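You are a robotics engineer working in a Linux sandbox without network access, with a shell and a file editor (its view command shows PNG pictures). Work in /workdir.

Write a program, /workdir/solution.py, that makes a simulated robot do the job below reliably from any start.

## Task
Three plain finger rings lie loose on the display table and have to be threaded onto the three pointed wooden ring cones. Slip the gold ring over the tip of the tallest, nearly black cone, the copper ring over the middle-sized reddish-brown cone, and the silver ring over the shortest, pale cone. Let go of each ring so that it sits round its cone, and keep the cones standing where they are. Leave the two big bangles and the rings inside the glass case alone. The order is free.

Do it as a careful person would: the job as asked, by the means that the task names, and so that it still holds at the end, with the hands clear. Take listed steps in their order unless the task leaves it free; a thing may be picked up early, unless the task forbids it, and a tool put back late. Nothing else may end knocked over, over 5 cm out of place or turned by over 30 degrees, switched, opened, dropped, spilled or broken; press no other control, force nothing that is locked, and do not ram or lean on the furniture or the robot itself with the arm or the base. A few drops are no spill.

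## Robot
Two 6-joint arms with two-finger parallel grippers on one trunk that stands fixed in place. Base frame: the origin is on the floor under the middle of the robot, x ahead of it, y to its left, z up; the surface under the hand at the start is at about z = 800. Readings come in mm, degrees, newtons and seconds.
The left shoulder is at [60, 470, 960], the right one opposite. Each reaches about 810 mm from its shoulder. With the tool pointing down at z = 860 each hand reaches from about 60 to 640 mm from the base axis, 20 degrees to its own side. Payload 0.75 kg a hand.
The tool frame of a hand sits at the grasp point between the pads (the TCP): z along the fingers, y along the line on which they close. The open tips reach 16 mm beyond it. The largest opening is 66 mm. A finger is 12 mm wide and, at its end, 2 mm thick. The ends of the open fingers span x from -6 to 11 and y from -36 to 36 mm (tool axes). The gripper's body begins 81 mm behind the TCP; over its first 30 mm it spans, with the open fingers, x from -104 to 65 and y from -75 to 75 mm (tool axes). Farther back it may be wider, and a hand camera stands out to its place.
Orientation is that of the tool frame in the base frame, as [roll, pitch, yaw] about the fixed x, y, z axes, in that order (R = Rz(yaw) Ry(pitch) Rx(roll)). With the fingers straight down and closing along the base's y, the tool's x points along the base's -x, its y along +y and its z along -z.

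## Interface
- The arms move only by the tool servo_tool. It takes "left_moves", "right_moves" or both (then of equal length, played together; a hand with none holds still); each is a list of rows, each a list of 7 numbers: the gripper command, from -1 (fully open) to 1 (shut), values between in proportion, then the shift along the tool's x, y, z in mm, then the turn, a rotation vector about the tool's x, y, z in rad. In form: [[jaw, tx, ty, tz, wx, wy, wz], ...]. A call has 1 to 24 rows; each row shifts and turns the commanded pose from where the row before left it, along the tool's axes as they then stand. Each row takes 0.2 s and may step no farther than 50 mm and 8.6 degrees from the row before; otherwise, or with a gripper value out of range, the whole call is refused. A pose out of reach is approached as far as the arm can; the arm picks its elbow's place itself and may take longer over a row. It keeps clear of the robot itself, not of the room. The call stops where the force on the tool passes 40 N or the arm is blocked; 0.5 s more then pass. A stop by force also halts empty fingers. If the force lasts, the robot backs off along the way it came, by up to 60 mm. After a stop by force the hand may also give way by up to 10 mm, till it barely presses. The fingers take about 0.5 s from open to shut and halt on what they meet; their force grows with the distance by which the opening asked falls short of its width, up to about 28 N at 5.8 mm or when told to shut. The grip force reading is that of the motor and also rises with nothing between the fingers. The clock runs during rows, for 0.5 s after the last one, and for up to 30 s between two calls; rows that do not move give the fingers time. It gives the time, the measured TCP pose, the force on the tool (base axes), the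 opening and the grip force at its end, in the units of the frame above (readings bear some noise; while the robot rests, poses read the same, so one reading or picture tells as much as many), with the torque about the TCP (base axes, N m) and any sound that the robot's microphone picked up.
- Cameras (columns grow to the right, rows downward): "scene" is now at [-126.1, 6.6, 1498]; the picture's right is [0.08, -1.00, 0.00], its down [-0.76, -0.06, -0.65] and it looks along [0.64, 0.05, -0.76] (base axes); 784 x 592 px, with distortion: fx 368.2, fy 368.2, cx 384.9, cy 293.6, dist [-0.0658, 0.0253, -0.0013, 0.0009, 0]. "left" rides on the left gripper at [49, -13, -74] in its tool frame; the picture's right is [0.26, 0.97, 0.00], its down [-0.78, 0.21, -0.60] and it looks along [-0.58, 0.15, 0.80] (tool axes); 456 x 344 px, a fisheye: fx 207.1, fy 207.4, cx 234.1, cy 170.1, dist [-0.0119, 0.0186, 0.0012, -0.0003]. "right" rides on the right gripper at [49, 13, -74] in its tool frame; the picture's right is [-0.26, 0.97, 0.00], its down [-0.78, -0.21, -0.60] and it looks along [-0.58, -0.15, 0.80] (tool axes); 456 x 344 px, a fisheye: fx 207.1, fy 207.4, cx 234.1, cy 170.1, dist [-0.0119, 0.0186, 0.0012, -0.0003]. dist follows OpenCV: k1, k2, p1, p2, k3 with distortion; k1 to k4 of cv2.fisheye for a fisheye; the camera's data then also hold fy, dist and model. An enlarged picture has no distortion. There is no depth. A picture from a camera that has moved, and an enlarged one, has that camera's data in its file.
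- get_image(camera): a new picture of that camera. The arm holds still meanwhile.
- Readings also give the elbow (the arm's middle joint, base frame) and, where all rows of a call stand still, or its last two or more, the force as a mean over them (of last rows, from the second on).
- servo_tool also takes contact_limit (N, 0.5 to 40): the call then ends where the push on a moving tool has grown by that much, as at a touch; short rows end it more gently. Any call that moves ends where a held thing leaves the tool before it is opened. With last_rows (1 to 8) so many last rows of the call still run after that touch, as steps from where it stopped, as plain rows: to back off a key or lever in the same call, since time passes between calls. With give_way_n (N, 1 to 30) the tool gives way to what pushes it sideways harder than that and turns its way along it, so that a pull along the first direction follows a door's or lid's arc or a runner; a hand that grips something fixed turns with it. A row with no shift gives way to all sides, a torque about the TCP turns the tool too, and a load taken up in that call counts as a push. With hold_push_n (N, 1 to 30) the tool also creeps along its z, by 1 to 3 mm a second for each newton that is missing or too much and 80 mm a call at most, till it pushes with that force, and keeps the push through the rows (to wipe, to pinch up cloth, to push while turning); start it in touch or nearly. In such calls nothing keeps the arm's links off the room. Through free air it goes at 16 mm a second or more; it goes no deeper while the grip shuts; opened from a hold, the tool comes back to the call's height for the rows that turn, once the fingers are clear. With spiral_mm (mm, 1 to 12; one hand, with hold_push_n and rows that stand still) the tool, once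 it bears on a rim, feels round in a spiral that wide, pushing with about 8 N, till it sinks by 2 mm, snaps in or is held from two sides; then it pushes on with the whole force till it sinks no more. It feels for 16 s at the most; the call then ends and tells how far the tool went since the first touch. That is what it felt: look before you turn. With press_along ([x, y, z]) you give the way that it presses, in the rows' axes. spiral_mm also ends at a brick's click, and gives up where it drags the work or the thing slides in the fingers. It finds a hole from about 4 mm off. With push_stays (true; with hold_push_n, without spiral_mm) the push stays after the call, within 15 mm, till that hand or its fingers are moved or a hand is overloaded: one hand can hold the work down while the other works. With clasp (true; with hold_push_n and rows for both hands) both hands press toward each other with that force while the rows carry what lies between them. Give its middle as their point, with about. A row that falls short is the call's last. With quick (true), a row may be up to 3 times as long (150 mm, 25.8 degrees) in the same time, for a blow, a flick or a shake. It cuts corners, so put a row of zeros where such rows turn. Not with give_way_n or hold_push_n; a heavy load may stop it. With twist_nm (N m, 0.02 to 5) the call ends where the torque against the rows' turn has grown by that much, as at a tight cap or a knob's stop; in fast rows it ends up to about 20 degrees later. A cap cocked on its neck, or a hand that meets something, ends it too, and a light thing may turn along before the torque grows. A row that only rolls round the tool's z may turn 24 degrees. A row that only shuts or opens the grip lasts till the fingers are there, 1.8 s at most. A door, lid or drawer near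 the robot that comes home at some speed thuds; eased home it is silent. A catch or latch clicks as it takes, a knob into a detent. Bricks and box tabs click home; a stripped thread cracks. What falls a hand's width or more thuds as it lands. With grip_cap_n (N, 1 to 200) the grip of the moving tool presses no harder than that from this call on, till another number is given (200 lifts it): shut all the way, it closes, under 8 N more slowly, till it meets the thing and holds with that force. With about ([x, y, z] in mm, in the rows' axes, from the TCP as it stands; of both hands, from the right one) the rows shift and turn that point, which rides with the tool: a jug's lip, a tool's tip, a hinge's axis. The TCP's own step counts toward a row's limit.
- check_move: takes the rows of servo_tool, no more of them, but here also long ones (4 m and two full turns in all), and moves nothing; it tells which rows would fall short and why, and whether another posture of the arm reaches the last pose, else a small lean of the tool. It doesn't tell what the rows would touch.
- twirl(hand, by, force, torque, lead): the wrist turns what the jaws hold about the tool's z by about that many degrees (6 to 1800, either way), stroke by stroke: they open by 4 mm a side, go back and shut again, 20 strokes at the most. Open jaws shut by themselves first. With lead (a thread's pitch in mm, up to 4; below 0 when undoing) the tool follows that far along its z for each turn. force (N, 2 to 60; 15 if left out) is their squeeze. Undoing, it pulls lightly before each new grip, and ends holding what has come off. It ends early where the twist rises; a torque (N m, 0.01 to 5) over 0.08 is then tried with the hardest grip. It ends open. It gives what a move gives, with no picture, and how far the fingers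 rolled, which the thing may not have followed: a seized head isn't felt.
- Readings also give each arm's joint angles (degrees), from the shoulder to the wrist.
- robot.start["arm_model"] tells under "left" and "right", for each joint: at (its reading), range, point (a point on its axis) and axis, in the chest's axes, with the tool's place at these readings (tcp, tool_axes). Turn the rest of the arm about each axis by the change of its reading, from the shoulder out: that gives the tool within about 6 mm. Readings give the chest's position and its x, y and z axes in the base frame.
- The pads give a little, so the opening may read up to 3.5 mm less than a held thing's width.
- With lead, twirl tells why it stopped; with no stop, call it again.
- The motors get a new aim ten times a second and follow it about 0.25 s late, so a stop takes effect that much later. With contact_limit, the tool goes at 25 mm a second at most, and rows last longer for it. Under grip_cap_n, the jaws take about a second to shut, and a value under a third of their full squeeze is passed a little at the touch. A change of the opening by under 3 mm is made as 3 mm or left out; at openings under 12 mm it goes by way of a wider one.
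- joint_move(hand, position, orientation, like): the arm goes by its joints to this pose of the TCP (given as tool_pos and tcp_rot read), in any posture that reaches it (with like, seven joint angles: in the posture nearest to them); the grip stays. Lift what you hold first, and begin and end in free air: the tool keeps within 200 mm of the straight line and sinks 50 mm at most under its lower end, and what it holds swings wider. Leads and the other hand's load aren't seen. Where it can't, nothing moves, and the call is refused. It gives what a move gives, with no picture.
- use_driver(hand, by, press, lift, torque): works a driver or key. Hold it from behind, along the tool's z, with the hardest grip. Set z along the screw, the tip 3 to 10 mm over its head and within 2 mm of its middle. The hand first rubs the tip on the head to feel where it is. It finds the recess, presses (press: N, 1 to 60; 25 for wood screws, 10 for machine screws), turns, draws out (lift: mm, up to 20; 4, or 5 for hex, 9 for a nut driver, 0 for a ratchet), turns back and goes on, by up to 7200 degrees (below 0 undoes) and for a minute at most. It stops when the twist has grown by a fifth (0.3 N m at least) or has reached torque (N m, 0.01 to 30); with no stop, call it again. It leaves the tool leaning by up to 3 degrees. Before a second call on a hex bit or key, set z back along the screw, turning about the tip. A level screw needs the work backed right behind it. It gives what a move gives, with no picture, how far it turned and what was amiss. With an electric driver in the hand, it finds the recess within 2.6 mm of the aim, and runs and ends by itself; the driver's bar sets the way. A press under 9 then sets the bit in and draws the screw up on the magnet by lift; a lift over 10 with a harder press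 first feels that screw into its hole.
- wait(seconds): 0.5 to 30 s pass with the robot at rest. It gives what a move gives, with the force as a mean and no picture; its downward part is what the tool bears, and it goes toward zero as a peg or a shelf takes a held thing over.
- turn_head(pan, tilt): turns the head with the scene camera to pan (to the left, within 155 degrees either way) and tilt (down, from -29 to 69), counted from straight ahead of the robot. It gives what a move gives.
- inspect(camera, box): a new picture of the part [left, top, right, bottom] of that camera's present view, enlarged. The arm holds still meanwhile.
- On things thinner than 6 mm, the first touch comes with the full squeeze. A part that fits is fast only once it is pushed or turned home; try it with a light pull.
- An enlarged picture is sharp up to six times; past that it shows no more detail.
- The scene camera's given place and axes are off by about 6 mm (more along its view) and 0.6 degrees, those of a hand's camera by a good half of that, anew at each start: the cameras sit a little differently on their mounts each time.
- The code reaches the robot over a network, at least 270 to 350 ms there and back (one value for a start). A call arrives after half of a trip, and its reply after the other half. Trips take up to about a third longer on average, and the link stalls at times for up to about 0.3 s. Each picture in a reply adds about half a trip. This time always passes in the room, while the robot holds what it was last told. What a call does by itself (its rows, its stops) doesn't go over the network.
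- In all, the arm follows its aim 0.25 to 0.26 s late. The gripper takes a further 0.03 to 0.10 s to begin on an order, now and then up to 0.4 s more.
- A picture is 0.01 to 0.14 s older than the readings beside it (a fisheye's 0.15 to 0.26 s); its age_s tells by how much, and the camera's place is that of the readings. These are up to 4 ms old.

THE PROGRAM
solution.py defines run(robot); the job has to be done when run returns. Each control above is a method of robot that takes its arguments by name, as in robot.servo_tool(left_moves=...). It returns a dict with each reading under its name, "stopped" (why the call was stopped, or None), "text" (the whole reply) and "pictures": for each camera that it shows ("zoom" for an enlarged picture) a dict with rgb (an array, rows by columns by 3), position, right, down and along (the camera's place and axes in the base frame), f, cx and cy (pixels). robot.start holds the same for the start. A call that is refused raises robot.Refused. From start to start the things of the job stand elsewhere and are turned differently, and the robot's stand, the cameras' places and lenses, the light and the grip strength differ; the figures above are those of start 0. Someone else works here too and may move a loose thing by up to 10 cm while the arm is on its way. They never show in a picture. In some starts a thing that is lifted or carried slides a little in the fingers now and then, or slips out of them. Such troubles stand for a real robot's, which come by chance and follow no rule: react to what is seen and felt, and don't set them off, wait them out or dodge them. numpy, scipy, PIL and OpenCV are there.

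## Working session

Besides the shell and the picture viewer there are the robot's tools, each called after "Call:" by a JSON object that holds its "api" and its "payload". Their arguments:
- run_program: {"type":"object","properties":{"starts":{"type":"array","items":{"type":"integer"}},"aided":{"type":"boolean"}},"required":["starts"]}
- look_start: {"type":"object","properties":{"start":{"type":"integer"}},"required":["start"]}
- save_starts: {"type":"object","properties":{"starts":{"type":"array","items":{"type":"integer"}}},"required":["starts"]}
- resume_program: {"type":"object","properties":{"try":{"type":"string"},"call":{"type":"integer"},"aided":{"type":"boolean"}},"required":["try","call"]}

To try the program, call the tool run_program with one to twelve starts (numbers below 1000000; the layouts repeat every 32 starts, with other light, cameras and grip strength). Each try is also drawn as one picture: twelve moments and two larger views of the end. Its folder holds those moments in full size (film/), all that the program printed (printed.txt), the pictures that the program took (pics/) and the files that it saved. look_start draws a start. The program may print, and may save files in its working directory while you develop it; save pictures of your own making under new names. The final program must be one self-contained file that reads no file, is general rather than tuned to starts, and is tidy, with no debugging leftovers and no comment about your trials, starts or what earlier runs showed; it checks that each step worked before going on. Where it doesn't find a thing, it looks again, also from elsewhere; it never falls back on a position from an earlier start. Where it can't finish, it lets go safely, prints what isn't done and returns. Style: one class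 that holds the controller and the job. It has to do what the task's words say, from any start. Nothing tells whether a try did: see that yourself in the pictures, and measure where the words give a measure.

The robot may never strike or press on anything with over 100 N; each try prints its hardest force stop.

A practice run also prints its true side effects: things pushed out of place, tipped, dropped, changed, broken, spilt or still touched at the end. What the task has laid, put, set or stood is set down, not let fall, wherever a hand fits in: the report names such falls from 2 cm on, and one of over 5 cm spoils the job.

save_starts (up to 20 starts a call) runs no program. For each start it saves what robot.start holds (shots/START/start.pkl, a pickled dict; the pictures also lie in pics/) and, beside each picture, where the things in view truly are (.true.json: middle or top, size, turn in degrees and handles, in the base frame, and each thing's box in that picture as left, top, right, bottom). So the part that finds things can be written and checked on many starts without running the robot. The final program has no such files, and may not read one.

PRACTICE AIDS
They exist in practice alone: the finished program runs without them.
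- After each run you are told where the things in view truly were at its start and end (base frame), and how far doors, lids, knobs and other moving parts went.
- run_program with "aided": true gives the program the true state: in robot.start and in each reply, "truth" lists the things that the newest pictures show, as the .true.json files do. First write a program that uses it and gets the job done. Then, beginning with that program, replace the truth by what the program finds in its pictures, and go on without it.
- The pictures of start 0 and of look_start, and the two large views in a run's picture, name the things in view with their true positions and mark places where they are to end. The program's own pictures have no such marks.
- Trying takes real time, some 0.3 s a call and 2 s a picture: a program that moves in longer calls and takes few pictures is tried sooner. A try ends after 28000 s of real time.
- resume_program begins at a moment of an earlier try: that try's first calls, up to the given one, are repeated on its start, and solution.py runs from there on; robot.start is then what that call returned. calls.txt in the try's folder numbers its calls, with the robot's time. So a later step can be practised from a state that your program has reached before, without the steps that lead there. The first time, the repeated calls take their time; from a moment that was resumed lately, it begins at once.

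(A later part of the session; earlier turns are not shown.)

View /workdir/v/a.png

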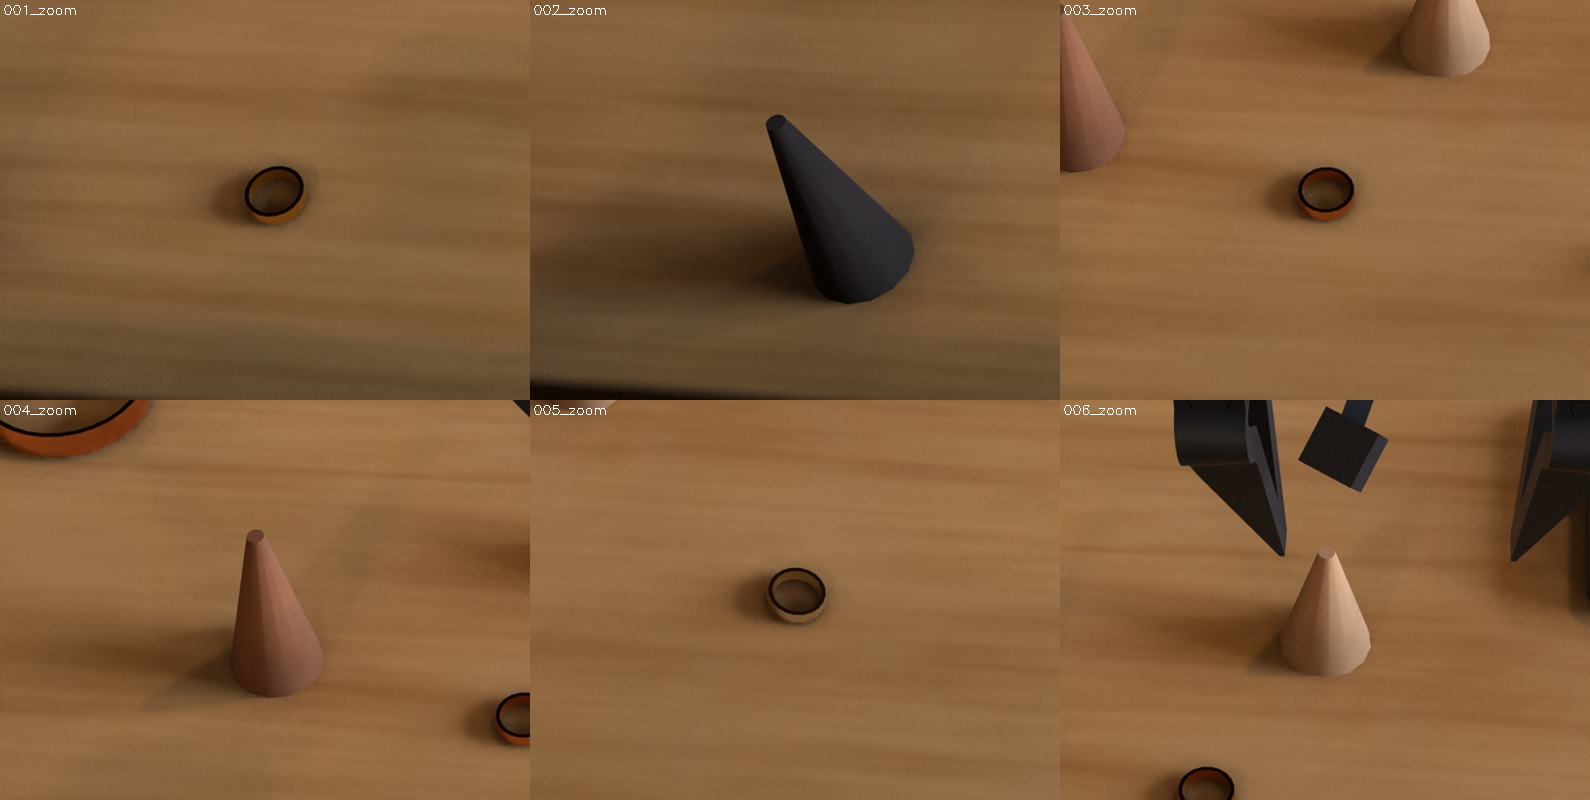

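View /workdir/v/b.png

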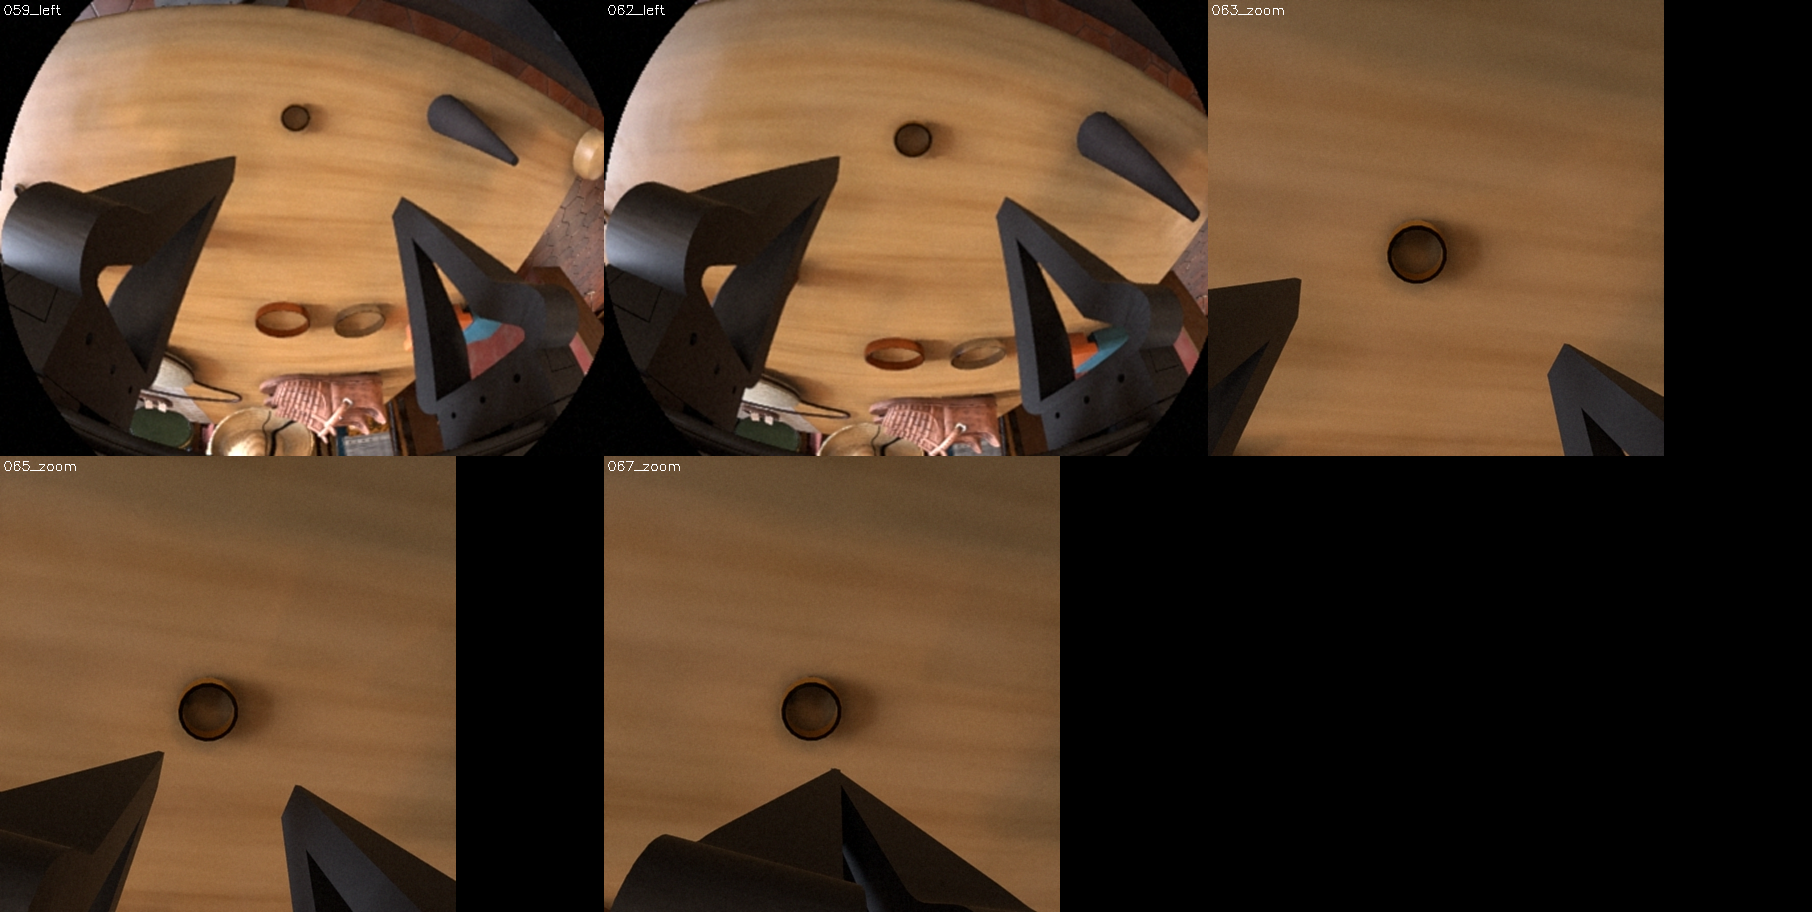

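```bash
cd /workdir; cat > base_dev.py <<'E'
import numpy as np, cv2, pickle
from scipy.spatial.transform import Rotation as Ro
def projd(p,X):
    d=np.atleast_2d(np.array(X,float))-p['position']; c=np.stack([d@p['right'],d@p['down'],d@p['along']],1)
    K=np.array([[p['f'],0,p['cx']],[0,p.get('fy',p['f']),p['cy']],[0,0,1.]])
    if p.get('model')=='fisheye': return cv2.fisheye.projectPoints(c[None],np.zeros(3),np.zeros(3),K,np.array(p['dist'],float))[0].reshape(-1,2)
    return cv2.projectPoints(c,np.zeros(3),np.zeros(3),K,np.array(p.get('dist',np.zeros(5)),float))[0].reshape(-1,2)
SH={'left':np.array([60,470,960.]),'right':np.array([60,-470,960.])}
def ori(az,lean):
    return (Ro.from_euler('z',az,degrees=True)*Ro.from_euler('y',-lean,degrees=True)).as_matrix()@np.diag([-1,1,-1.])
def azim(h,p): return np.degrees(np.arctan2(p[1]-SH[h][1],p[0]-SH[h][0]))
class B:
    def __init__(s,robot):
        s.robot=robot; s.r=robot.start; s.cmd={h:s.pose(h) for h in SH}; s.jaw={h:-1 for h in SH}; s.log=[]; s.pics=[]
        s.cam=dict(robot.start['pictures']); s.mount={}
        for h in SH:
            p,R=s.pose(h); c=s.cam[h]
            s.mount[h]=dict(c,position=R.T@(c['position']-p),right=R.T@c['right'],down=R.T@c['down'],along=R.T@c['along'])
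    def pose(s,h): return np.array(s.r[h+'_tool_pos'],float),Ro.from_euler('xyz',s.r[h+'_tcp_rot'],degrees=True).as_matrix()
    def go(s,goals,step=30,rest=2,**kw):
        n=1
        for h,(p,R) in goals.items():
            p0,R0=s.cmd[h]; n=max(n,int(np.ceil(np.linalg.norm(p-p0)/step)),int(np.ceil(Ro.from_matrix(R0.T@R).magnitude()/0.12)))
        rows={}
        for h,(p,R) in goals.items():
            p=np.array(p,float)
            p0,R0=s.cmd[h]; w=Ro.from_matrix(R0.T@R).as_rotvec()/n
            rows[h]=[[s.jaw[h],*map(float,(R0@Ro.from_rotvec(w*i).as_matrix()).T@(p-p0)/n),*map(float,w)] for i in range(n)]+[[s.jaw[h],0,0,0,0,0,0]]*rest
            s.cmd[h]=(p,R)
        for i in range(0,n+rest,24):
            s.r=s.robot.servo_tool(**{h+'_moves':rows[h][i:i+24] for h in rows},**kw)
            if s.r['stopped']: print('STOP',s.r['stopped'])
        s.log.append((dict(s.cmd),{k:v for k,v in s.r.items() if k not in('pictures','truth')},list(goals)))
    def keep(s,tag,r,k):
        z=r['pictures'][k]; s.pics.append(dict(tag=tag,pic=z,truth=r.get('truth'),read={k:v for k,v in s.r.items() if k not in('pictures','truth','text')})); return z
    def image(s,cam,tag=''):
        s.cam[cam]=s.keep(tag,s.robot.get_image(camera=cam),cam)
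    def zoom(s,cam,pts,tag=''):
        pts=np.array(pts,float)
        if cam=='scene': c=s.cam[cam]
        else:
            p,R=s.pose(cam); c=s.mount[cam]; pts=(pts-p)@R
        uv=projd(c,pts); H,W=c['rgb'].shape[:2]
        lo=np.clip(uv.min(0),0,[W-10,H-10]); hi=np.clip(uv.max(0),10,[W,H])
        return s.keep(tag,s.robot.inspect(camera=cam,box=[int(lo[0]),int(lo[1]),int(hi[0]),int(hi[1])]),'zoom')
    def save(s):
        pickle.dump(dict(log=s.log,pics=s.pics,start={k:v for k,v in s.robot.start.items()},mount=s.mount),open('data.pkl','wb'))
def cube(c,r): return np.array(c)+np.array([[i,j,k] for i in(-1,1) for j in(-1,1) for k in(-1,1)])*np.array(r)
E
cat base_dev.py > solution.py; cat >> solution.py <<'E'
def run(robot):
    b=B(robot); rng=np.random.default_rng(0)
    b.go({'left':(np.array([300,470,1080.]),ori(0,0)),'right':(np.array([300,-470,1080.]),ori(0,0))})
    r=robot.turn_head(pan=0,tilt=55); print(list(r['pictures']))
    b.image('scene','wide')
    for y in(-450,-150,150,450):
        b.zoom('scene',cube([400,y,800],[200,170,0]),'tile')
    for h,P,lean in(('left',[330,200,950.],0),('left',[400,20,950.],10),('right',[400,-50,950.],15)):
        if h=='right': b.go({'left':(np.array([300,470,1080.]),ori(0,0))})
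        P=np.array(P); R=ori(azim(h,P),lean)
        for i in range(30):
            b.go({h:(P+rng.normal(size=3)*8,R@Ro.from_rotvec(rng.normal(size=3)*0.02).as_matrix())})
    b.save()
E
```

```text
(no output)
```

Call:
{"api": "run_program", "payload": {"starts": [1,2,3], "aided": true}}

```text
start 1: the program ran to its end; ended at 149 s after 98 calls; force stops 0; side effects: none; picture: runs/004_start1/film.png
truly, at the start (base frame, mm): plain ring middle [392.0, 51.0, 802.0], turned 147.0 degrees; ring cone middle [434.0, 241.0, 842.0], turned 177.0 degrees; plain ring middle [265.0, 6.0, 802.0], turned -33.0 degrees; ring cone middle [477.0, -19.0, 835.0], turned 88.0 degrees; plain ring middle [253.0, -114.0, 802.0], turned -100.0 degrees; ring cone middle [281.0, -232.0, 825.0], turned 137.0 degrees; jewellery tray middle [522.0, -160.0, 808.0], turned -90.0 degrees; copper bangle middle [520.0, 78.0, 806.0], turned -90.0 degrees; sponge middle [520.0, -400.0, 816.0]; silver bangle middle [520.0, 178.0, 806.0], turned -90.0 degrees; ring box lid middle [525.0, 298.0, 829.0], turned -96.0 degrees; ring box middle [525.0, 298.0, 816.0], turned -96.0 degrees
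truly, at the end (base frame, mm): plain ring middle [392.0, 51.0, 802.0], turned 147.0 degrees; ring cone middle [434.0, 241.0, 842.0], turned 177.0 degrees; plain ring middle [265.0, 6.0, 802.0], turned -33.0 degrees; ring cone middle [477.0, -19.0, 835.0], turned 88.0 degrees; plain ring middle [253.0, -114.0, 802.0], turned -100.0 degrees; ring cone middle [281.0, -232.0, 825.0], turned 137.0 degrees; jewellery tray middle [522.0, -160.0, 808.0], turned -90.0 degrees; copper bangle middle [520.0, 78.0, 806.0], turned -90.0 degrees; silver bangle middle [520.0, 178.0, 806.0], turned -90.0 degrees; ring box lid middle [525.0, 388.0, 829.0], turned -82.0 degrees; round palm bag middle [714.0, 31.0, 819.0], turned -90.0 degrees; ring box middle [525.0, 388.0, 816.0], turned -82.0 degrees; basket lid middle [750.0, -170.0, 863.0], turned -90.0 degrees; ring box lid middle [525.0, 298.0, 829.0], turned -96.0 degrees; small basket middle [749.0, -177.0, 828.0], turned -90.0 degrees; sponge middle [520.0, -400.0, 816.0]
[]

start 2: the program ran to its end; ended at 151 s after 98 calls; force stops 0; side effects: none; picture: runs/004_start2/film.png
truly, at the start (base frame, mm): plain ring middle [380.0, 155.0, 802.0], turned -53.0 degrees; ring cone middle [401.0, 22.0, 842.0], turned 133.0 degrees; plain ring middle [249.0, -127.0, 802.0], turned -42.0 degrees; ring cone middle [387.0, -48.0, 835.0], turned 25.0 degrees; plain ring middle [290.0, -374.0, 802.0], turned 61.0 degrees; ring cone middle [403.0, -223.0, 825.0], turned -149.0 degrees; jewellery tray middle [522.0, -160.0, 808.0], turned -90.0 degrees; sponge middle [520.0, -400.0, 816.0]; copper bangle middle [520.0, 60.0, 806.0], turned -90.0 degrees; silver bangle middle [520.0, 160.0, 806.0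], turned -90.0 degrees; ring box lid middle [525.0, 280.0, 829.0], turned -96.0 degrees; earring card middle [520.0, -530.0, 803.0], turned -96.0 degrees; ring box middle [525.0, 280.0, 816.0], turned -96.0 degrees
truly, at the end (base frame, mm): plain ring middle [380.0, 155.0, 802.0], turned -53.0 degrees; ring cone middle [401.0, 22.0, 842.0], turned 133.0 degrees; plain ring middle [249.0, -127.0, 802.0], turned -42.0 degrees; ring cone middle [387.0, -48.0, 835.0], turned 25.0 degrees; plain ring middle [290.0, -374.0, 802.0], turned 61.0 degrees; ring cone middle [403.0, -223.0, 825.0], turned -149.0 degrees; jewellery tray middle [522.0, -160.0, 808.0], turned -90.0 degrees; copper bangle middle [520.0, 60.0, 806.0], turned -90.0 degrees; silver bangle middle [520.0, 160.0, 806.0], turned -90.0 degrees; round palm bag middle [714.0, 31.0, 819.0], turned -90.0 degrees; ring box lid middle [525.0, 370.0, 829.0], turned -82.0 degrees; ring box middle [525.0, 370.0, 816.0], turned -82.0 degrees; basket lid middle [750.0, -170.0, 863.0], turned -90.0 degrees; ring box lid middle [525.0, 280.0, 829.0], turned -96.0 degrees; ring box middle [525.0, 280.0, 816.0], turned -96.0 degrees; small basket middle [749.0, -177.0, 828.0], turned -90.0 degrees
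[]

start 3: the program ran to its end; ended at 154 s after 98 calls; force stops 0; side effects: none; picture: runs/004_start3/film.png
truly, at the start (base frame, mm): plain ring middle [274.0, 242.0, 802.0], turned 107.0 degrees; ring cone middle [381.0, 353.0, 842.0], turned -38.0 degrees; plain ring middle [276.0, 30.0, 802.0], turned 84.0 degrees; ring cone middle [403.0, 167.0, 835.0], turned -73.0 degrees; plain ring middle [289.0, -29.0, 802.0], turned 73.0 degrees; ring cone middle [390.0, 53.0, 825.0], turned 123.0 degrees; jewellery tray middle [522.0, -110.0, 808.0], turned -90.0 degrees; ring box lid middle [575.0, 420.0, 829.0], turned -96.0 degrees; silver bangle middle [570.0, 300.0, 806.0], turned -90.0 degrees; ring box middle [575.0, 420.0, 816.0], turned -96.0 degrees; ring box lid middle [575.0, 510.0, 829.0], turned -82.0 degrees; ring box middle [575.0, 510.0, 816.0], turned -82.0 degrees; copper bangle middle [570.0, 200.0, 806.0], turned -90.0 degrees; sponge middle [520.0, -350.0, 816.0]; round palm bag middle [714.0, 81.0, 819.0], turned -90.0 degrees; basket lid middle [750.0, -120.0, 863.0], turned -90.0 degrees
truly, at the end (base frame, mm): plain ring middle [274.0, 242.0, 802.0], turned 107.0 degrees; ring cone middle [381.0, 353.0, 842.0], turned -38.0 degrees; plain ring middle [276.0, 30.0, 802.0], turned 84.0 degrees; ring cone middle [403.0, 167.0, 835.0], turned -73.0 degrees; plain ring middle [289.0, -29.0, 802.0], turned 73.0 degrees; ring cone middle [390.0, 53.0, 825.0], turned 123.0 degrees; jewellery tray middle [522.0, -110.0, 808.0], turned -90.0 degrees; copper bangle middle [570.0, 200.0, 806.0], turned -90.0 degrees; sponge middle [520.0, -350.0, 816.0]; round palm bag middle [714.0, 81.0, 819.0], turned -90.0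 degrees; basket lid middle [750.0, -120.0, 863.0], turned -90.0 degrees; ring box lid middle [575.0, 510.0, 829.0], turned -82.0 degrees; ring box lid middle [575.0, 420.0, 829.0], turned -96.0 degrees; small basket middle [749.0, -127.0, 828.0], turned -90.0 degrees; ring box middle [575.0, 510.0, 816.0], turned -82.0 degrees; ring box middle [575.0, 420.0, 816.0], turned -96.0 degrees
[]
```

```bash
cd /workdir; ls runs/004_start1; cat > kin.py <<'E'
import numpy as np,pickle
from scipy.spatial.transform import Rotation as Ro
J=[0,1,3,4,5,6]
class Kin:
    def __init__(s,start,h):
        m=start['arm_model'][h]; o=np.array(start['chest position'])
        s.q0=np.radians(np.array(m['at'])[J]); s.pt=np.array(m['point'])[J]+o; s.ax=np.array(m['axis'])[J]; s.ax/=np.linalg.norm(s.ax,axis=1)[:,None]
        s.p=np.array(m['tcp'])+o; s.R=Ro.from_matrix(np.array(m['tool_axes']).T).as_matrix()
    def fk(s,q):
        R=np.eye(3);t=np.zeros(3);A=[];P=[]
        for a,c,d in zip(s.ax,s.pt,q-s.q0):
            A.append(R@a);P.append(R@c+t); r=Ro.from_rotvec(a*d).as_matrix(); t=t+R@(c-r@c); R=R@r
        p=R@s.p+t;A=np.array(A)
        return p,R@s.R,np.vstack([np.cross(A,p-np.array(P)).T,A.T])
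    def ik(s,p,R,q):
        for i in range(20):
            p1,R1,Jm=s.fk(q); e=np.r_[p-p1,Ro.from_matrix(R@R1.T).as_rotvec()]
            q=q+np.clip(np.linalg.solve(Jm,e),-.3,.3)
            if abs(e).max()<1e-5:break
        return q
E
cat > an1.py <<'E'
from kin import *
import matplotlib; matplotlib.use('Agg'); import matplotlib.pyplot as plt
fig,ax=plt.subplots(3,6,figsize=(19,9))
for k,st in enumerate((1,2,3)):
    d=pickle.load(open(f'runs/004_start{st}/data.pkl','rb')); K={h:Kin(d['start'],h) for h in('left','right')}; prev={}
    rows=[]
    for i,(cmd,r,hs) in enumerate(d['log']):
        for h in hs:
            qr=np.radians(np.array(r[h+'_joint angles'])[J])
            p=np.array(r[h+'_tool_pos']);R=Ro.from_euler('xyz',r[h+'_tcp_rot'],degrees=True).as_matrix()
            q=K[h].ik(p,R,qr); qc=K[h].ik(*cmd[h],qr)
            if h in prev: rows.append(np.r_[(i-1)//30.4,np.degrees(q-prev[h]),np.degrees(qc-q)])
            prev[h]=q
            if i%30==5: print(st,h,np.round(np.degrees(q),1),np.round(np.degrees(q-qr),2),np.round(K[h].fk(qr)[0]-p,1),np.round(p-cmd[h][0],1))
    rows=np.array(rows)
    for j in range(6): ax[k,j].scatter(np.clip(rows[:,1+j],-4,4),rows[:,7+j],c=rows[:,0],s=12,cmap='brg'); ax[k,j].grid()
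plt.tight_layout();plt.savefig('v/a.png',dpi=85)
E
python3 an1.py
```

```text
calls.txt
data.pkl
film
film.png
pics
printed.txt
solution.pyTraceback (most recent call last):
  File "/workdir/an1.py", line 2, in <module>
    import matplotlib; matplotlib.use('Agg'); import matplotlib.pyplot as plt
    ^^^^^^^^^^^^^^^^^
ModuleNotFoundError: No module named 'matplotlib'
```

```bash
cd /workdir; pip list 2>/dev/null | tr -s ' ' | tr '\n' ';'; cat > plot.py <<'E'
import numpy as np,cv2
COL=[(255,0,0),(0,0,255),(0,160,0),(0,160,200),(200,0,200),(100,100,100)]
def scat(x,y,c=None,w=300,h=280,title=''):
    x=np.array(x,float);y=np.array(y,float)
    a=np.full((h,w,3),255,np.uint8); x0,x1,y0,y1=x.min(),x.max(),y.min(),y.max()
    f=lambda x,y:(int(10+(x-x0)/(x1-x0+1e-9)*(w-20)),int(h-20-(y-y0)/(y1-y0+1e-9)*(h-40)))
    cv2.line(a,f(x0,0),f(x1,0),(180,)*3);cv2.line(a,f(0,y0),f(0,y1),(180,)*3)
    for i in range(len(x)): cv2.circle(a,f(x[i],y[i]),2,COL[int(c[i])%6] if c is not None else COL[0],-1)
    cv2.putText(a,f'{title} y {y0:.2f}..{y1:.2f}',(3,12),0,.4,0);cv2.putText(a,f'x {x0:.2f}..{x1:.2f}',(3,h-4),0,.4,0); cv2.rectangle(a,(0,0),(w-1,h-1),0)
    return a
E
sed -i 's/^import matplotlib.*/from plot import */; s/^fig,ax.*/G=[]/; s/^    for j in range(6): ax.*/    G.append(np.hstack([scat(np.clip(rows[:,1+j],-4,4),rows[:,7+j],rows[:,0]) for j in range(6)]))/; s/^plt.tight.*/cv2.imwrite("v\/a.png",np.vstack(G))/' an1.py; python3 an1.py
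```

```text
1 left [ 44.7   7.4 102.6  -0.6  68.9  -0.4] [ 0.06  0.01 -0.07 -0.03 -0.01  0.05] [-0.1  0.5 -0.3] [-3.   1.2  3.3]
1 left [53.1 38.3 52.9 -1.4 77.9 -0.7] [-0.02  0.04  0.05 -0.04  0.03 -0.03] [-0.1 -0.4  0.7] [0.3 0.6 4.8]
1 right [50.8 31.5 71.1  1.6 63.2 -0.8] [ 0.03 -0.06  0.08 -0.   -0.06 -0.04] [ 0.3 -0.1 -0.2] [  1.5  -0.3 -15.8]
2 left [ 44.3   7.6 102.3  -0.5  69.1  -0.7] [-0.07  0.1  -0.06  0.09 -0.   -0.12] [-0.3  0.1  0.4] [-1.3  2.   3.4]
2 left [53.  38.8 52.2 -1.2 78.1 -0.9] [-0.03 -0.02 -0.01 -0.01 -0.05  0.01] [-0.4 -0.  -0.3] [ 1.3 -0.4  4.1]
2 right [50.9 31.8 70.9  1.7 63.5 -0.7] [-0.03  0.03 -0.05 -0.06  0.07  0.04] [-0.3  0.3  0. ] [  0.6   0.3 -17.5]
3 left [ 44.3   8.4 102.1  -1.2  69.3  -0.4] [ 0.08  0.01  0.06 -0.07 -0.04  0.05] [0.3 0.1 0.4] [ 1.1  3.2 -0.7]
3 left [53.1 39.  53.  -2.2 77.7 -0.6] [ 0.07  0.02 -0.01 -0.07  0.01  0.1 ] [0.3 0.3 0.1] [ 2.5  2.  -2.6]
3 right [50.9 30.9 71.1  2.2 63.5 -0.9] [ 0.   -0.04  0.09  0.01 -0.1  -0.03] [0.1 0.  0.1] [-0.9  0.9 -9.7]
```

View /workdir/v/a.png

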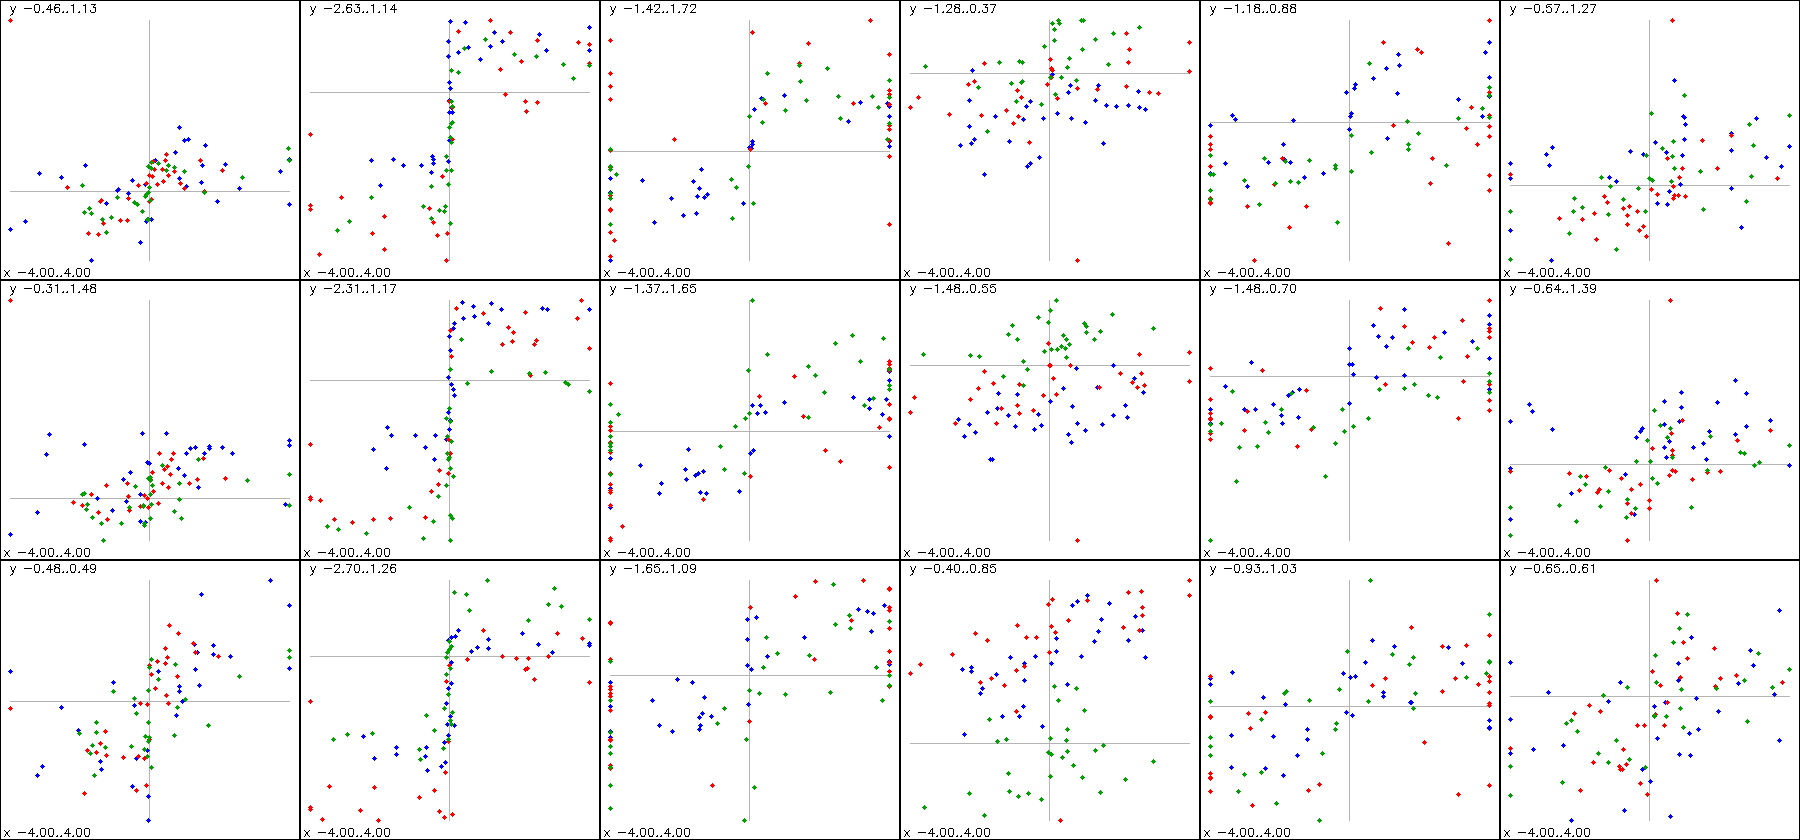

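```bash
cd /workdir; cat > an2.py <<'E'
from kin import *
from plot import *
import sys
G=[]
for f in sys.argv[1:]:
    d=pickle.load(open(f'runs/{f}/data.pkl','rb')); K={h:Kin(d['start'],h) for h in('left','right')}; prev={}
    rows=[]
    for i,(cmd,r,hs) in enumerate(d['log']):
        for h in hs:
            qr=np.radians(np.array(r[h+'_joint angles'])[J])
            p=np.array(r[h+'_tool_pos']);R=Ro.from_euler('xyz',r[h+'_tcp_rot'],degrees=True).as_matrix()
            q=K[h].ik(p,R,qr); qc=K[h].ik(*cmd[h],qr)
            F=r.get(h+'_mean force',r[h+'_wrist_force'])
            tau=-K[h].fk(q)[2].T@np.r_[np.array(F)/1000,r[h+'_ft_torque']]
            if h in prev: rows.append(np.r_[(i-1)//30.4,np.degrees(q-prev[h]),np.degrees(qc-q),tau])
            prev[h]=q
    rows=np.array(rows)
    G.append(np.hstack([scat(np.clip(rows[:,1+j],-4,4),rows[:,13+j],rows[:,0],title='tau/dq') for j in range(6)]))
    G.append(np.hstack([scat(rows[:,7+j],rows[:,13+j],rows[:,0],title='tau/err') for j in range(6)]))
    G.append(np.hstack([scat(np.arange(len(rows)),rows[:,7+j],rows[:,0],title='err/t') for j in range(6)]))
cv2.imwrite("v/a.png",np.vstack(G))
E
python3 an2.py 004_start1; sed -n 8,12p runs/004_start1/calls.txt | cut -c1-400
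```

```text
8 11.0 s servo_tool
9 12.5 s servo_tool
10 14.1 s servo_tool
11 15.5 s servo_tool
12 16.9 s servo_tool
```

View /workdir/v/a.png

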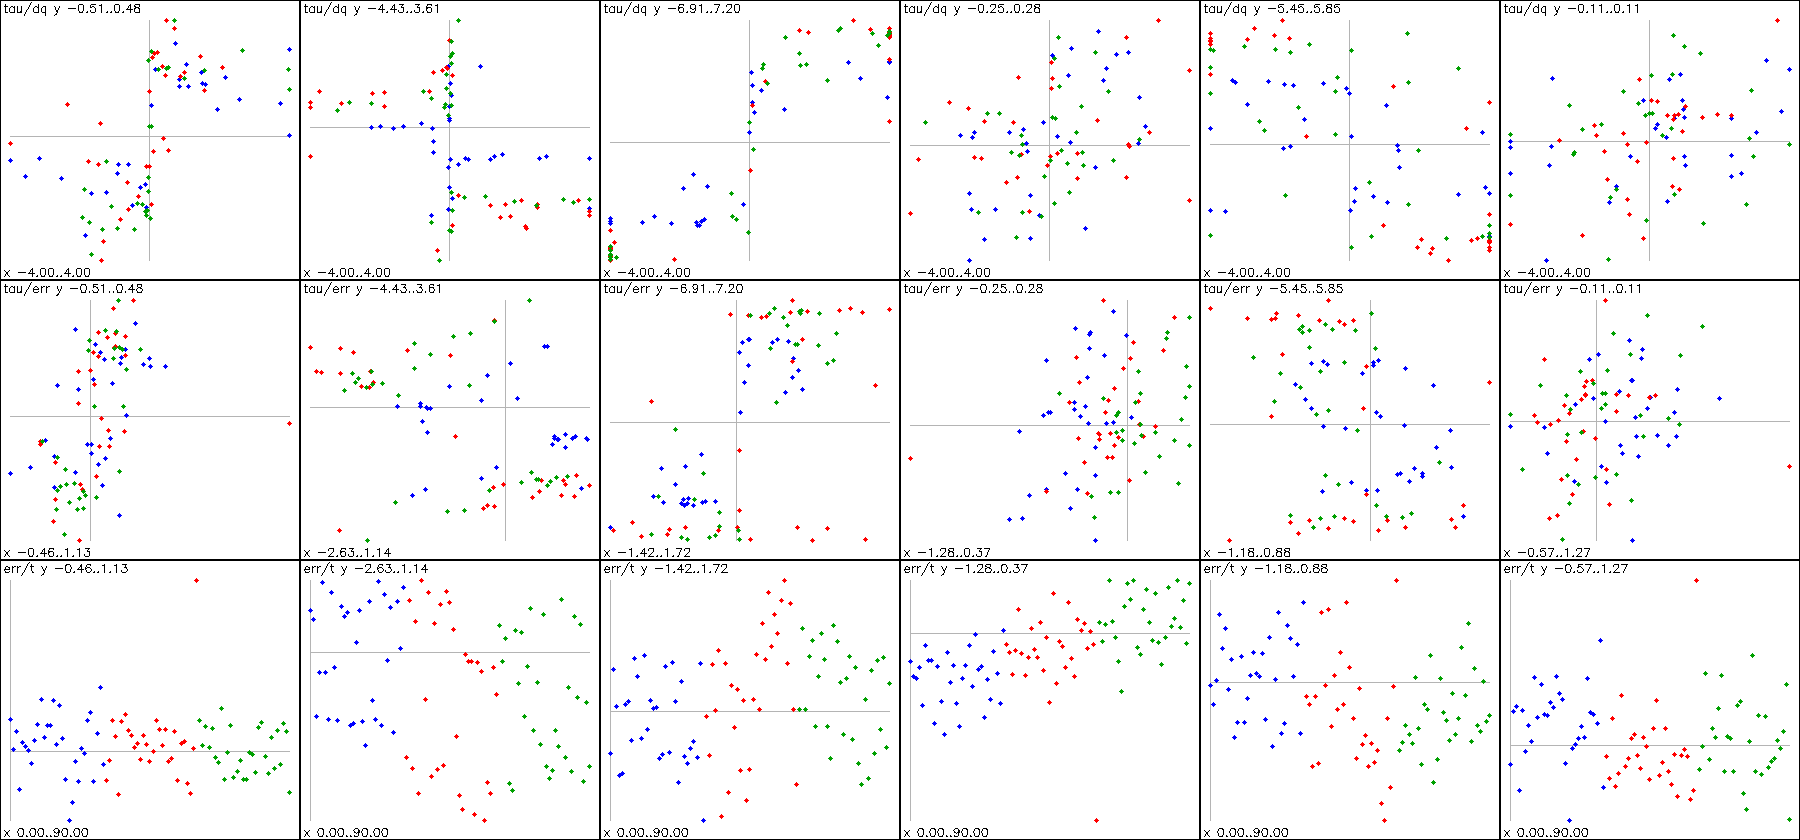

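```bash
cd /workdir; cat > an3.py <<'E'
from kin import *
import sys
np.set_printoptions(precision=2,suppress=True,linewidth=200,sign=' ',floatmode='fixed')
d=pickle.load(open(f'runs/{sys.argv[1]}/data.pkl','rb')); K={h:Kin(d['start'],h) for h in('left','right')}; prev={}
for i,(cmd,r,hs) in enumerate(d['log']):
    for h in hs:
        qr=np.radians(np.array(r[h+'_joint angles'])[J])
        p=np.array(r[h+'_tool_pos']);R=Ro.from_euler('xyz',r[h+'_tcp_rot'],degrees=True).as_matrix()
        q=K[h].ik(p,R,qr); qc=K[h].ik(*cmd[h],qr)
        if int(sys.argv[2])<=i<int(sys.argv[3]) and h in prev: print(i,r['t'],np.round(cmd[h][0]-p,1),np.degrees(q-prev[h]),np.degrees(qc-q),[l for l in r['text'].split('\n') if not l.startswith(('left_','right_','t:','chest','head','left joints','right joints'))])
        prev[h]=q
E
python3 an3.py 004_start1 30 58
```

```text
30 52.8 [-2.30  0.40 -3.60] [ 0.84  0.01  3.92  1.52 -6.90  0.70] [ 0.42  0.07  0.62 -0.48 -0.44  0.80] []
31 55.4 [ 2.20 -1.60 -2.30] [ 10.21  29.71 -49.19  -2.21  11.14   2.61] [-0.09  1.03 -1.42  0.02  0.69 -0.32] []
32 56.9 [  2.40   0.40  16.30] [-0.84 -3.11  9.36 -0.08 -5.85  1.01] [-0.20 -1.64 -0.06 -0.08 -0.12 -0.08] []
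33 58.3 [ 2.50 -1.40 -4.60] [-1.38  2.49 -7.22  2.85  3.65 -2.59] [-0.06  0.82 -0.58 -0.13 -0.19 -0.25] []
34 59.7 [-0.40 -1.20 14.60] [ 1.45 -0.58  5.06 -2.87 -2.91  0.50] [ 0.20 -1.82  0.61 -0.28 -0.73  0.21] []
35 61.1 [-0.30 -0.60 -4.80] [ 0.06  2.06 -8.48 -0.93  5.41 -0.18] [ 0.10  0.48  0.01 -0.12 -0.12 -0.31] []
36 62.6 [  1.80   1.30  17.10] [-1.46 -2.21  9.24  2.26 -4.18 -1.59] [-0.29 -2.22  0.79  0.17 -0.70 -0.21] []
37 64.0 [ 0.50 -3.10 -3.60] [ 0.10  1.15 -5.54  3.11  2.04  2.32] [ 0.19  1.14 -1.38 -0.14  0.60  0.39] []
38 65.4 [-2.40  0.80  3.60] [ 0.47  0.06  0.45 -1.97  1.23 -0.58] [ 0.24 -0.74  0.62 -0.29 -0.03 -0.16] []
39 66.8 [ 0.20 -1.60 -3.50] [ 2.07  1.73 -4.08 -3.76  1.94  0.67] [ 0.14  0.94 -1.06 -0.17  0.63 -0.10] []
40 68.3 [-0.30 -1.50 17.40] [ 0.52 -1.87  9.27  0.04 -9.81  3.63] [ 0.10 -1.93  0.34  0.03 -0.38  0.06] []
41 69.9 [ 0.40 -0.30 -3.50] [ -2.37   4.34 -16.17   1.36  15.04  -4.48] [ 0.02  0.46 -0.20 -0.11  0.06  0.09] []
42 71.3 [ 0.20 -0.20 15.90] [ -0.09  -6.53  17.10  -0.81 -10.27   0.69] [ 0.05 -1.83  0.28 -0.17 -0.23 -0.07] []
43 72.9 [ 1.30 -1.20 -3.20] [  0.05   4.04 -12.19   2.23   5.16  -0.77] [-0.06  0.75 -0.77  0.07  0.26 -0.18] []
44 74.6 [ 0.40 -0.70 16.20] [-0.02 -5.32 15.19 -1.24 -8.27  0.83] [ 0.11 -1.77  0.14 -0.25 -0.19  0.06] []
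45 76.0 [ 1.00 -1.90 -2.90] [ 0.22  0.23 -3.88  0.06  0.95  0.68] [ 0.05  0.95 -1.17 -0.02  0.69 -0.01] []
46 77.4 [ 3.10 -0.30 -3.50] [-1.43  3.66 -6.35 -0.59  3.47 -1.94] [-0.07  0.79 -0.76 -0.48  0.13 -0.26] []
47 78.8 [-0.50 -0.90 -4.40] [ 1.54  1.45 -2.17  2.18  2.34  0.92] [-0.00  0.37  0.16  0.28 -0.31  0.13] []
48 80.3 [-0.70 -0.50  9.00] [ 0.43 -0.20  5.49 -1.04 -5.61  1.50] [ 0.20 -1.31  0.74 -0.34 -0.65  0.34] []
49 81.7 [-0.20 -1.70 21.50] [ 0.36 -0.34  0.02 -2.16  3.34 -0.65] [ 0.14 -2.23  0.03 -0.05 -0.05 -0.23] []
50 83.2 [-1.20  1.50 17.60] [-0.34 -1.86  1.41  2.18 -2.16 -1.20] [ 0.03 -2.46  1.15 -0.09 -0.53 -0.13] []
51 84.7 [-1.00  0.30 -3.40] [ 0.12  1.57 -7.98 -4.66  6.16  1.92] [ 0.14 -0.02  0.68 -0.23 -0.45  0.13] []
52 86.1 [-1.90  2.50 -7.40] [-0.00 -0.01  0.08  4.48 -1.23 -0.35] [-0.07 -0.14  1.56  0.21 -0.73 -0.20] []
53 87.5 [ 0.20  1.50 -3.30] [-0.62  2.15 -4.54  0.22  2.29 -0.63] [-0.05 -0.14  0.85 -0.17 -0.53 -0.30] []
54 88.9 [-1.40  1.40 17.70] [ 0.70 -3.73 11.48 -0.91 -5.94  0.21] [ 0.13 -2.54  1.27 -0.30 -0.69 -0.07] []
55 90.4 [ 0.40  2.20 -4.10] [-0.65  2.51 -8.61  0.01  5.20 -0.09] [-0.20 -0.15  1.02  0.10 -0.59 -0.39] []
56 91.8 [-1.10  0.60 -4.80] [ 0.86  2.19 -4.50  0.06  2.81  0.82] [ 0.05 -0.30  1.45  0.02 -1.04 -0.08] []
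57 93.2 [-1.60  0.70 16.90] [ 0.38 -0.09  3.45 -1.87 -2.73  0.04] [ 0.06 -2.63  1.72  0.07 -1.18 -0.03] []
```

```bash
cd /workdir; cat base_dev.py > solution.py; cat >> solution.py <<'E'
def run(robot):
    b=B(robot); rng=np.random.default_rng(0)
    b.go({'left':(np.array([300,470,1080.]),ori(0,0)),'right':(np.array([300,-470,1080.]),ori(0,0))})
    for h,P,lean in(('left',[330,150,1000.],0),('left',[400,60,1000.],10),('right',[380,-80,1000.],15)):
        if h=='right': b.go({'left':(np.array([300,470,1080.]),ori(0,0))})
        R=ori(azim(h,P),lean)
        for i in range(30):
            if i%15==0:
                Q=np.array(P); b.go({h:(Q,R)}); continue
            Q=Q+np.r_[rng.normal(size=2)*2,-rng.uniform(1,12)]
            b.go({h:(Q,R)},step=2,rest=3)
    b.save()
E
```

```text
(no output)
```

Call:
{"api": "run_program", "payload": {"starts": [1]}}

```text
start 1: the program ran to its end; ended at 215 s after 92 calls; force stops 0; side effects: none; picture: runs/005_start1/film.png
truly, at the start (base frame, mm): plain ring middle [392.0, 51.0, 802.0], turned 147.0 degrees; ring cone middle [434.0, 241.0, 842.0], turned 177.0 degrees; plain ring middle [265.0, 6.0, 802.0], turned -33.0 degrees; ring cone middle [477.0, -19.0, 835.0], turned 88.0 degrees; plain ring middle [253.0, -114.0, 802.0], turned -100.0 degrees; ring cone middle [281.0, -232.0, 825.0], turned 137.0 degrees; jewellery tray middle [522.0, -160.0, 808.0], turned -90.0 degrees; copper bangle middle [520.0, 78.0, 806.0], turned -90.0 degrees; sponge middle [520.0, -400.0, 816.0]; silver bangle middle [520.0, 178.0, 806.0], turned -90.0 degrees; ring box lid middle [525.0, 298.0, 829.0], turned -96.0 degrees; ring box middle [525.0, 298.0, 816.0], turned -96.0 degrees
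truly, at the end (base frame, mm): plain ring middle [392.0, 51.0, 802.0], turned 147.0 degrees; ring cone middle [434.0, 241.0, 842.0], turned 177.0 degrees; plain ring middle [265.0, 6.0, 802.0], turned -33.0 degrees; ring cone middle [477.0, -19.0, 835.0], turned 88.0 degrees; plain ring middle [253.0, -114.0, 802.0], turned -100.0 degrees; ring cone middle [281.0, -232.0, 825.0], turned 137.0 degrees; jewellery tray middle [522.0, -160.0, 808.0], turned -90.0 degrees; copper bangle middle [520.0, 78.0, 806.0], turned -90.0 degrees; silver bangle middle [520.0, 178.0, 806.0], turned -90.0 degrees; ring box lid middle [525.0, 388.0, 829.0], turned -82.0 degrees; ring box middle [525.0, 388.0, 816.0], turned -82.0 degrees; sponge middle [520.0, -400.0, 816.0]; round palm bag middle [714.0, 31.0, 819.0], turned -90.0 degrees; ring box lid middle [525.0, 298.0, 829.0], turned -96.0 degrees; ring box middle [525.0, 298.0, 816.0], turned -96.0 degrees; basket lid middle [750.0, -170.0, 863.0], turned -90.0 degrees
```

```bash
cd /workdir; python3 an2.py 005_start1; python3 an3.py 005_start1 30 58
```

```text
30 73.0 [-0.50  2.60 -7.90] [-0.59  0.88  0.59  0.13 -1.46 -0.75] [-0.03  0.87  0.34 -0.36 -0.12  0.18] []
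31 75.5 [ 1.80 -1.80 -3.10] [  1.92  12.73 -37.30  -0.16  15.37   1.63] [ 0.05  0.87 -0.88 -0.21  0.31  0.05] []
32 77.9 [ 0.60  0.00 -5.50] [ 0.26  0.89 -0.27 -0.05 -0.53  0.26] [ 0.02  0.28  0.57 -0.20 -0.65  0.02] []
33 80.3 [ 0.90  2.20 -7.30] [-0.02  0.11  1.22  0.00 -1.64 -0.02] [-0.16  0.20  1.01 -0.17 -0.71 -0.16] []
34 82.1 [ 0.80  3.10 -1.00] [-0.06 -0.04  1.42  0.01 -0.68 -0.06] [-0.22 -0.58  1.18 -0.16 -0.80 -0.21] []
35 84.8 [ 0.90  3.10 -8.80] [-0.20 -0.06  0.91  0.04 -1.75 -0.21] [-0.23  0.29  1.12 -0.16 -0.71 -0.22] []
36 87.4 [-0.10  2.50 -7.70] [-0.29  0.05  2.19 -0.05 -2.14 -0.28] [-0.14  0.22  1.05 -0.08 -0.67 -0.15] []
37 89.4 [-0.90 -0.10 -7.30] [ 0.03  0.22  0.37 -0.01 -0.40  0.03] [ 0.13  0.39  0.71 -0.12 -0.69  0.13] []
38 91.4 [-0.10  2.00 -6.80] [-0.01  0.09  0.71  0.00 -0.90 -0.01] [-0.09  0.23  0.87 -0.08 -0.60 -0.10] []
39 94.1 [-1.20  2.20 -6.50] [-0.01 -0.04  2.29  0.00 -2.25 -0.02] [-0.02  0.08  1.07 -0.10 -0.66 -0.02] []
40 96.3 [-1.00  1.60 -4.50] [ 0.01  0.01  1.86 -0.00 -1.67  0.00] [ 0.00  0.01  0.83 -0.10 -0.54  0.01] []
41 97.9 [-0.30  0.60 -5.70] [-0.00  0.03 -0.05  0.00  0.02 -0.00] [ 0.02  0.32  0.54 -0.11 -0.56  0.03] []
42 100.5 [-0.80  1.80 -7.70] [ 0.03  0.44  1.08 -0.00 -1.72  0.03] [-0.02  0.33  0.89 -0.10 -0.72 -0.02] []
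43 102.4 [-0.10  1.80 -2.80] [-0.01 -0.07  1.35  0.00 -0.78 -0.01] [-0.09 -0.15  0.81 -0.09 -0.66 -0.09] []
44 105.0 [-0.50  3.30 -8.40] [-0.26  0.06  1.17  0.06 -1.83 -0.28] [-0.16  0.31  1.07 -0.08 -0.77 -0.16] []
45 107.0 [ 0.30  3.10 -7.80] [-0.10  0.31  0.31  0.02 -0.62 -0.11] [-0.22  0.41  0.78 -0.07 -0.59 -0.22] []
46 109.0 [-1.10  0.40 11.60] [  0.54   0.23 -15.66  -0.02  17.33   0.60] [ 0.14 -1.36  0.19 -0.22 -0.13  0.15] []
47 110.9 [-0.80 -0.20  8.60] [ 0.12 -0.01 -0.09 -0.02 -0.00  0.12] [ 0.16 -1.10  0.32 -0.23 -0.42  0.17] []
48 113.1 [-0.60  1.90  5.70] [ 0.11 -0.00  0.85 -0.02 -1.25  0.10] [-0.00 -1.15  0.92 -0.20 -0.56  0.00] []
49 115.3 [-0.80  1.80  4.60] [ 0.31  0.02  0.55 -0.05 -0.67  0.32] [ 0.02 -1.07  1.00 -0.21 -0.62  0.03] []
50 117.7 [ 0.80  3.00  6.80] [-0.02 -0.03  1.96  0.01 -1.62 -0.03] [-0.21 -1.33  1.04 -0.17 -0.70 -0.21] []
51 119.9 [-0.40  2.80  6.50] [-0.47 -0.01  1.32 -0.03 -1.42 -0.46] [-0.14 -1.40  1.19 -0.07 -0.69 -0.15] []
52 121.9 [-0.00  1.70 15.50] [ 0.19 -0.31  2.65 -0.03 -1.34  0.19] [-0.08 -2.14  0.78 -0.09 -0.54 -0.09] []
53 123.5 [  0.70   2.50  15.30] [-0.00 -0.01  0.27  0.00 -0.36 -0.00] [-0.21 -2.10  0.74 -0.06 -0.44 -0.22] []
54 126.2 [ 0.50  2.40  9.20] [-0.04 -0.02  0.85  0.00 -1.33 -0.04] [-0.18 -1.59  1.03 -0.07 -0.74 -0.19] []
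55 128.0 [-0.10  1.10  7.20] [-0.00 -0.06  0.10  0.00 -0.24 -0.00] [-0.04 -1.24  0.80 -0.09 -0.66 -0.04] []
56 130.4 [-0.30  2.50  3.80] [ 0.11  0.05  0.98 -0.02 -1.43  0.12] [-0.11 -1.10  1.19 -0.08 -0.79 -0.12] []
57 133.1 [-1.20  2.30  0.90] [ 0.00 -0.05  1.60 -0.00 -1.95  0.00] [-0.02 -0.77  1.16 -0.10 -0.69 -0.02] []
```

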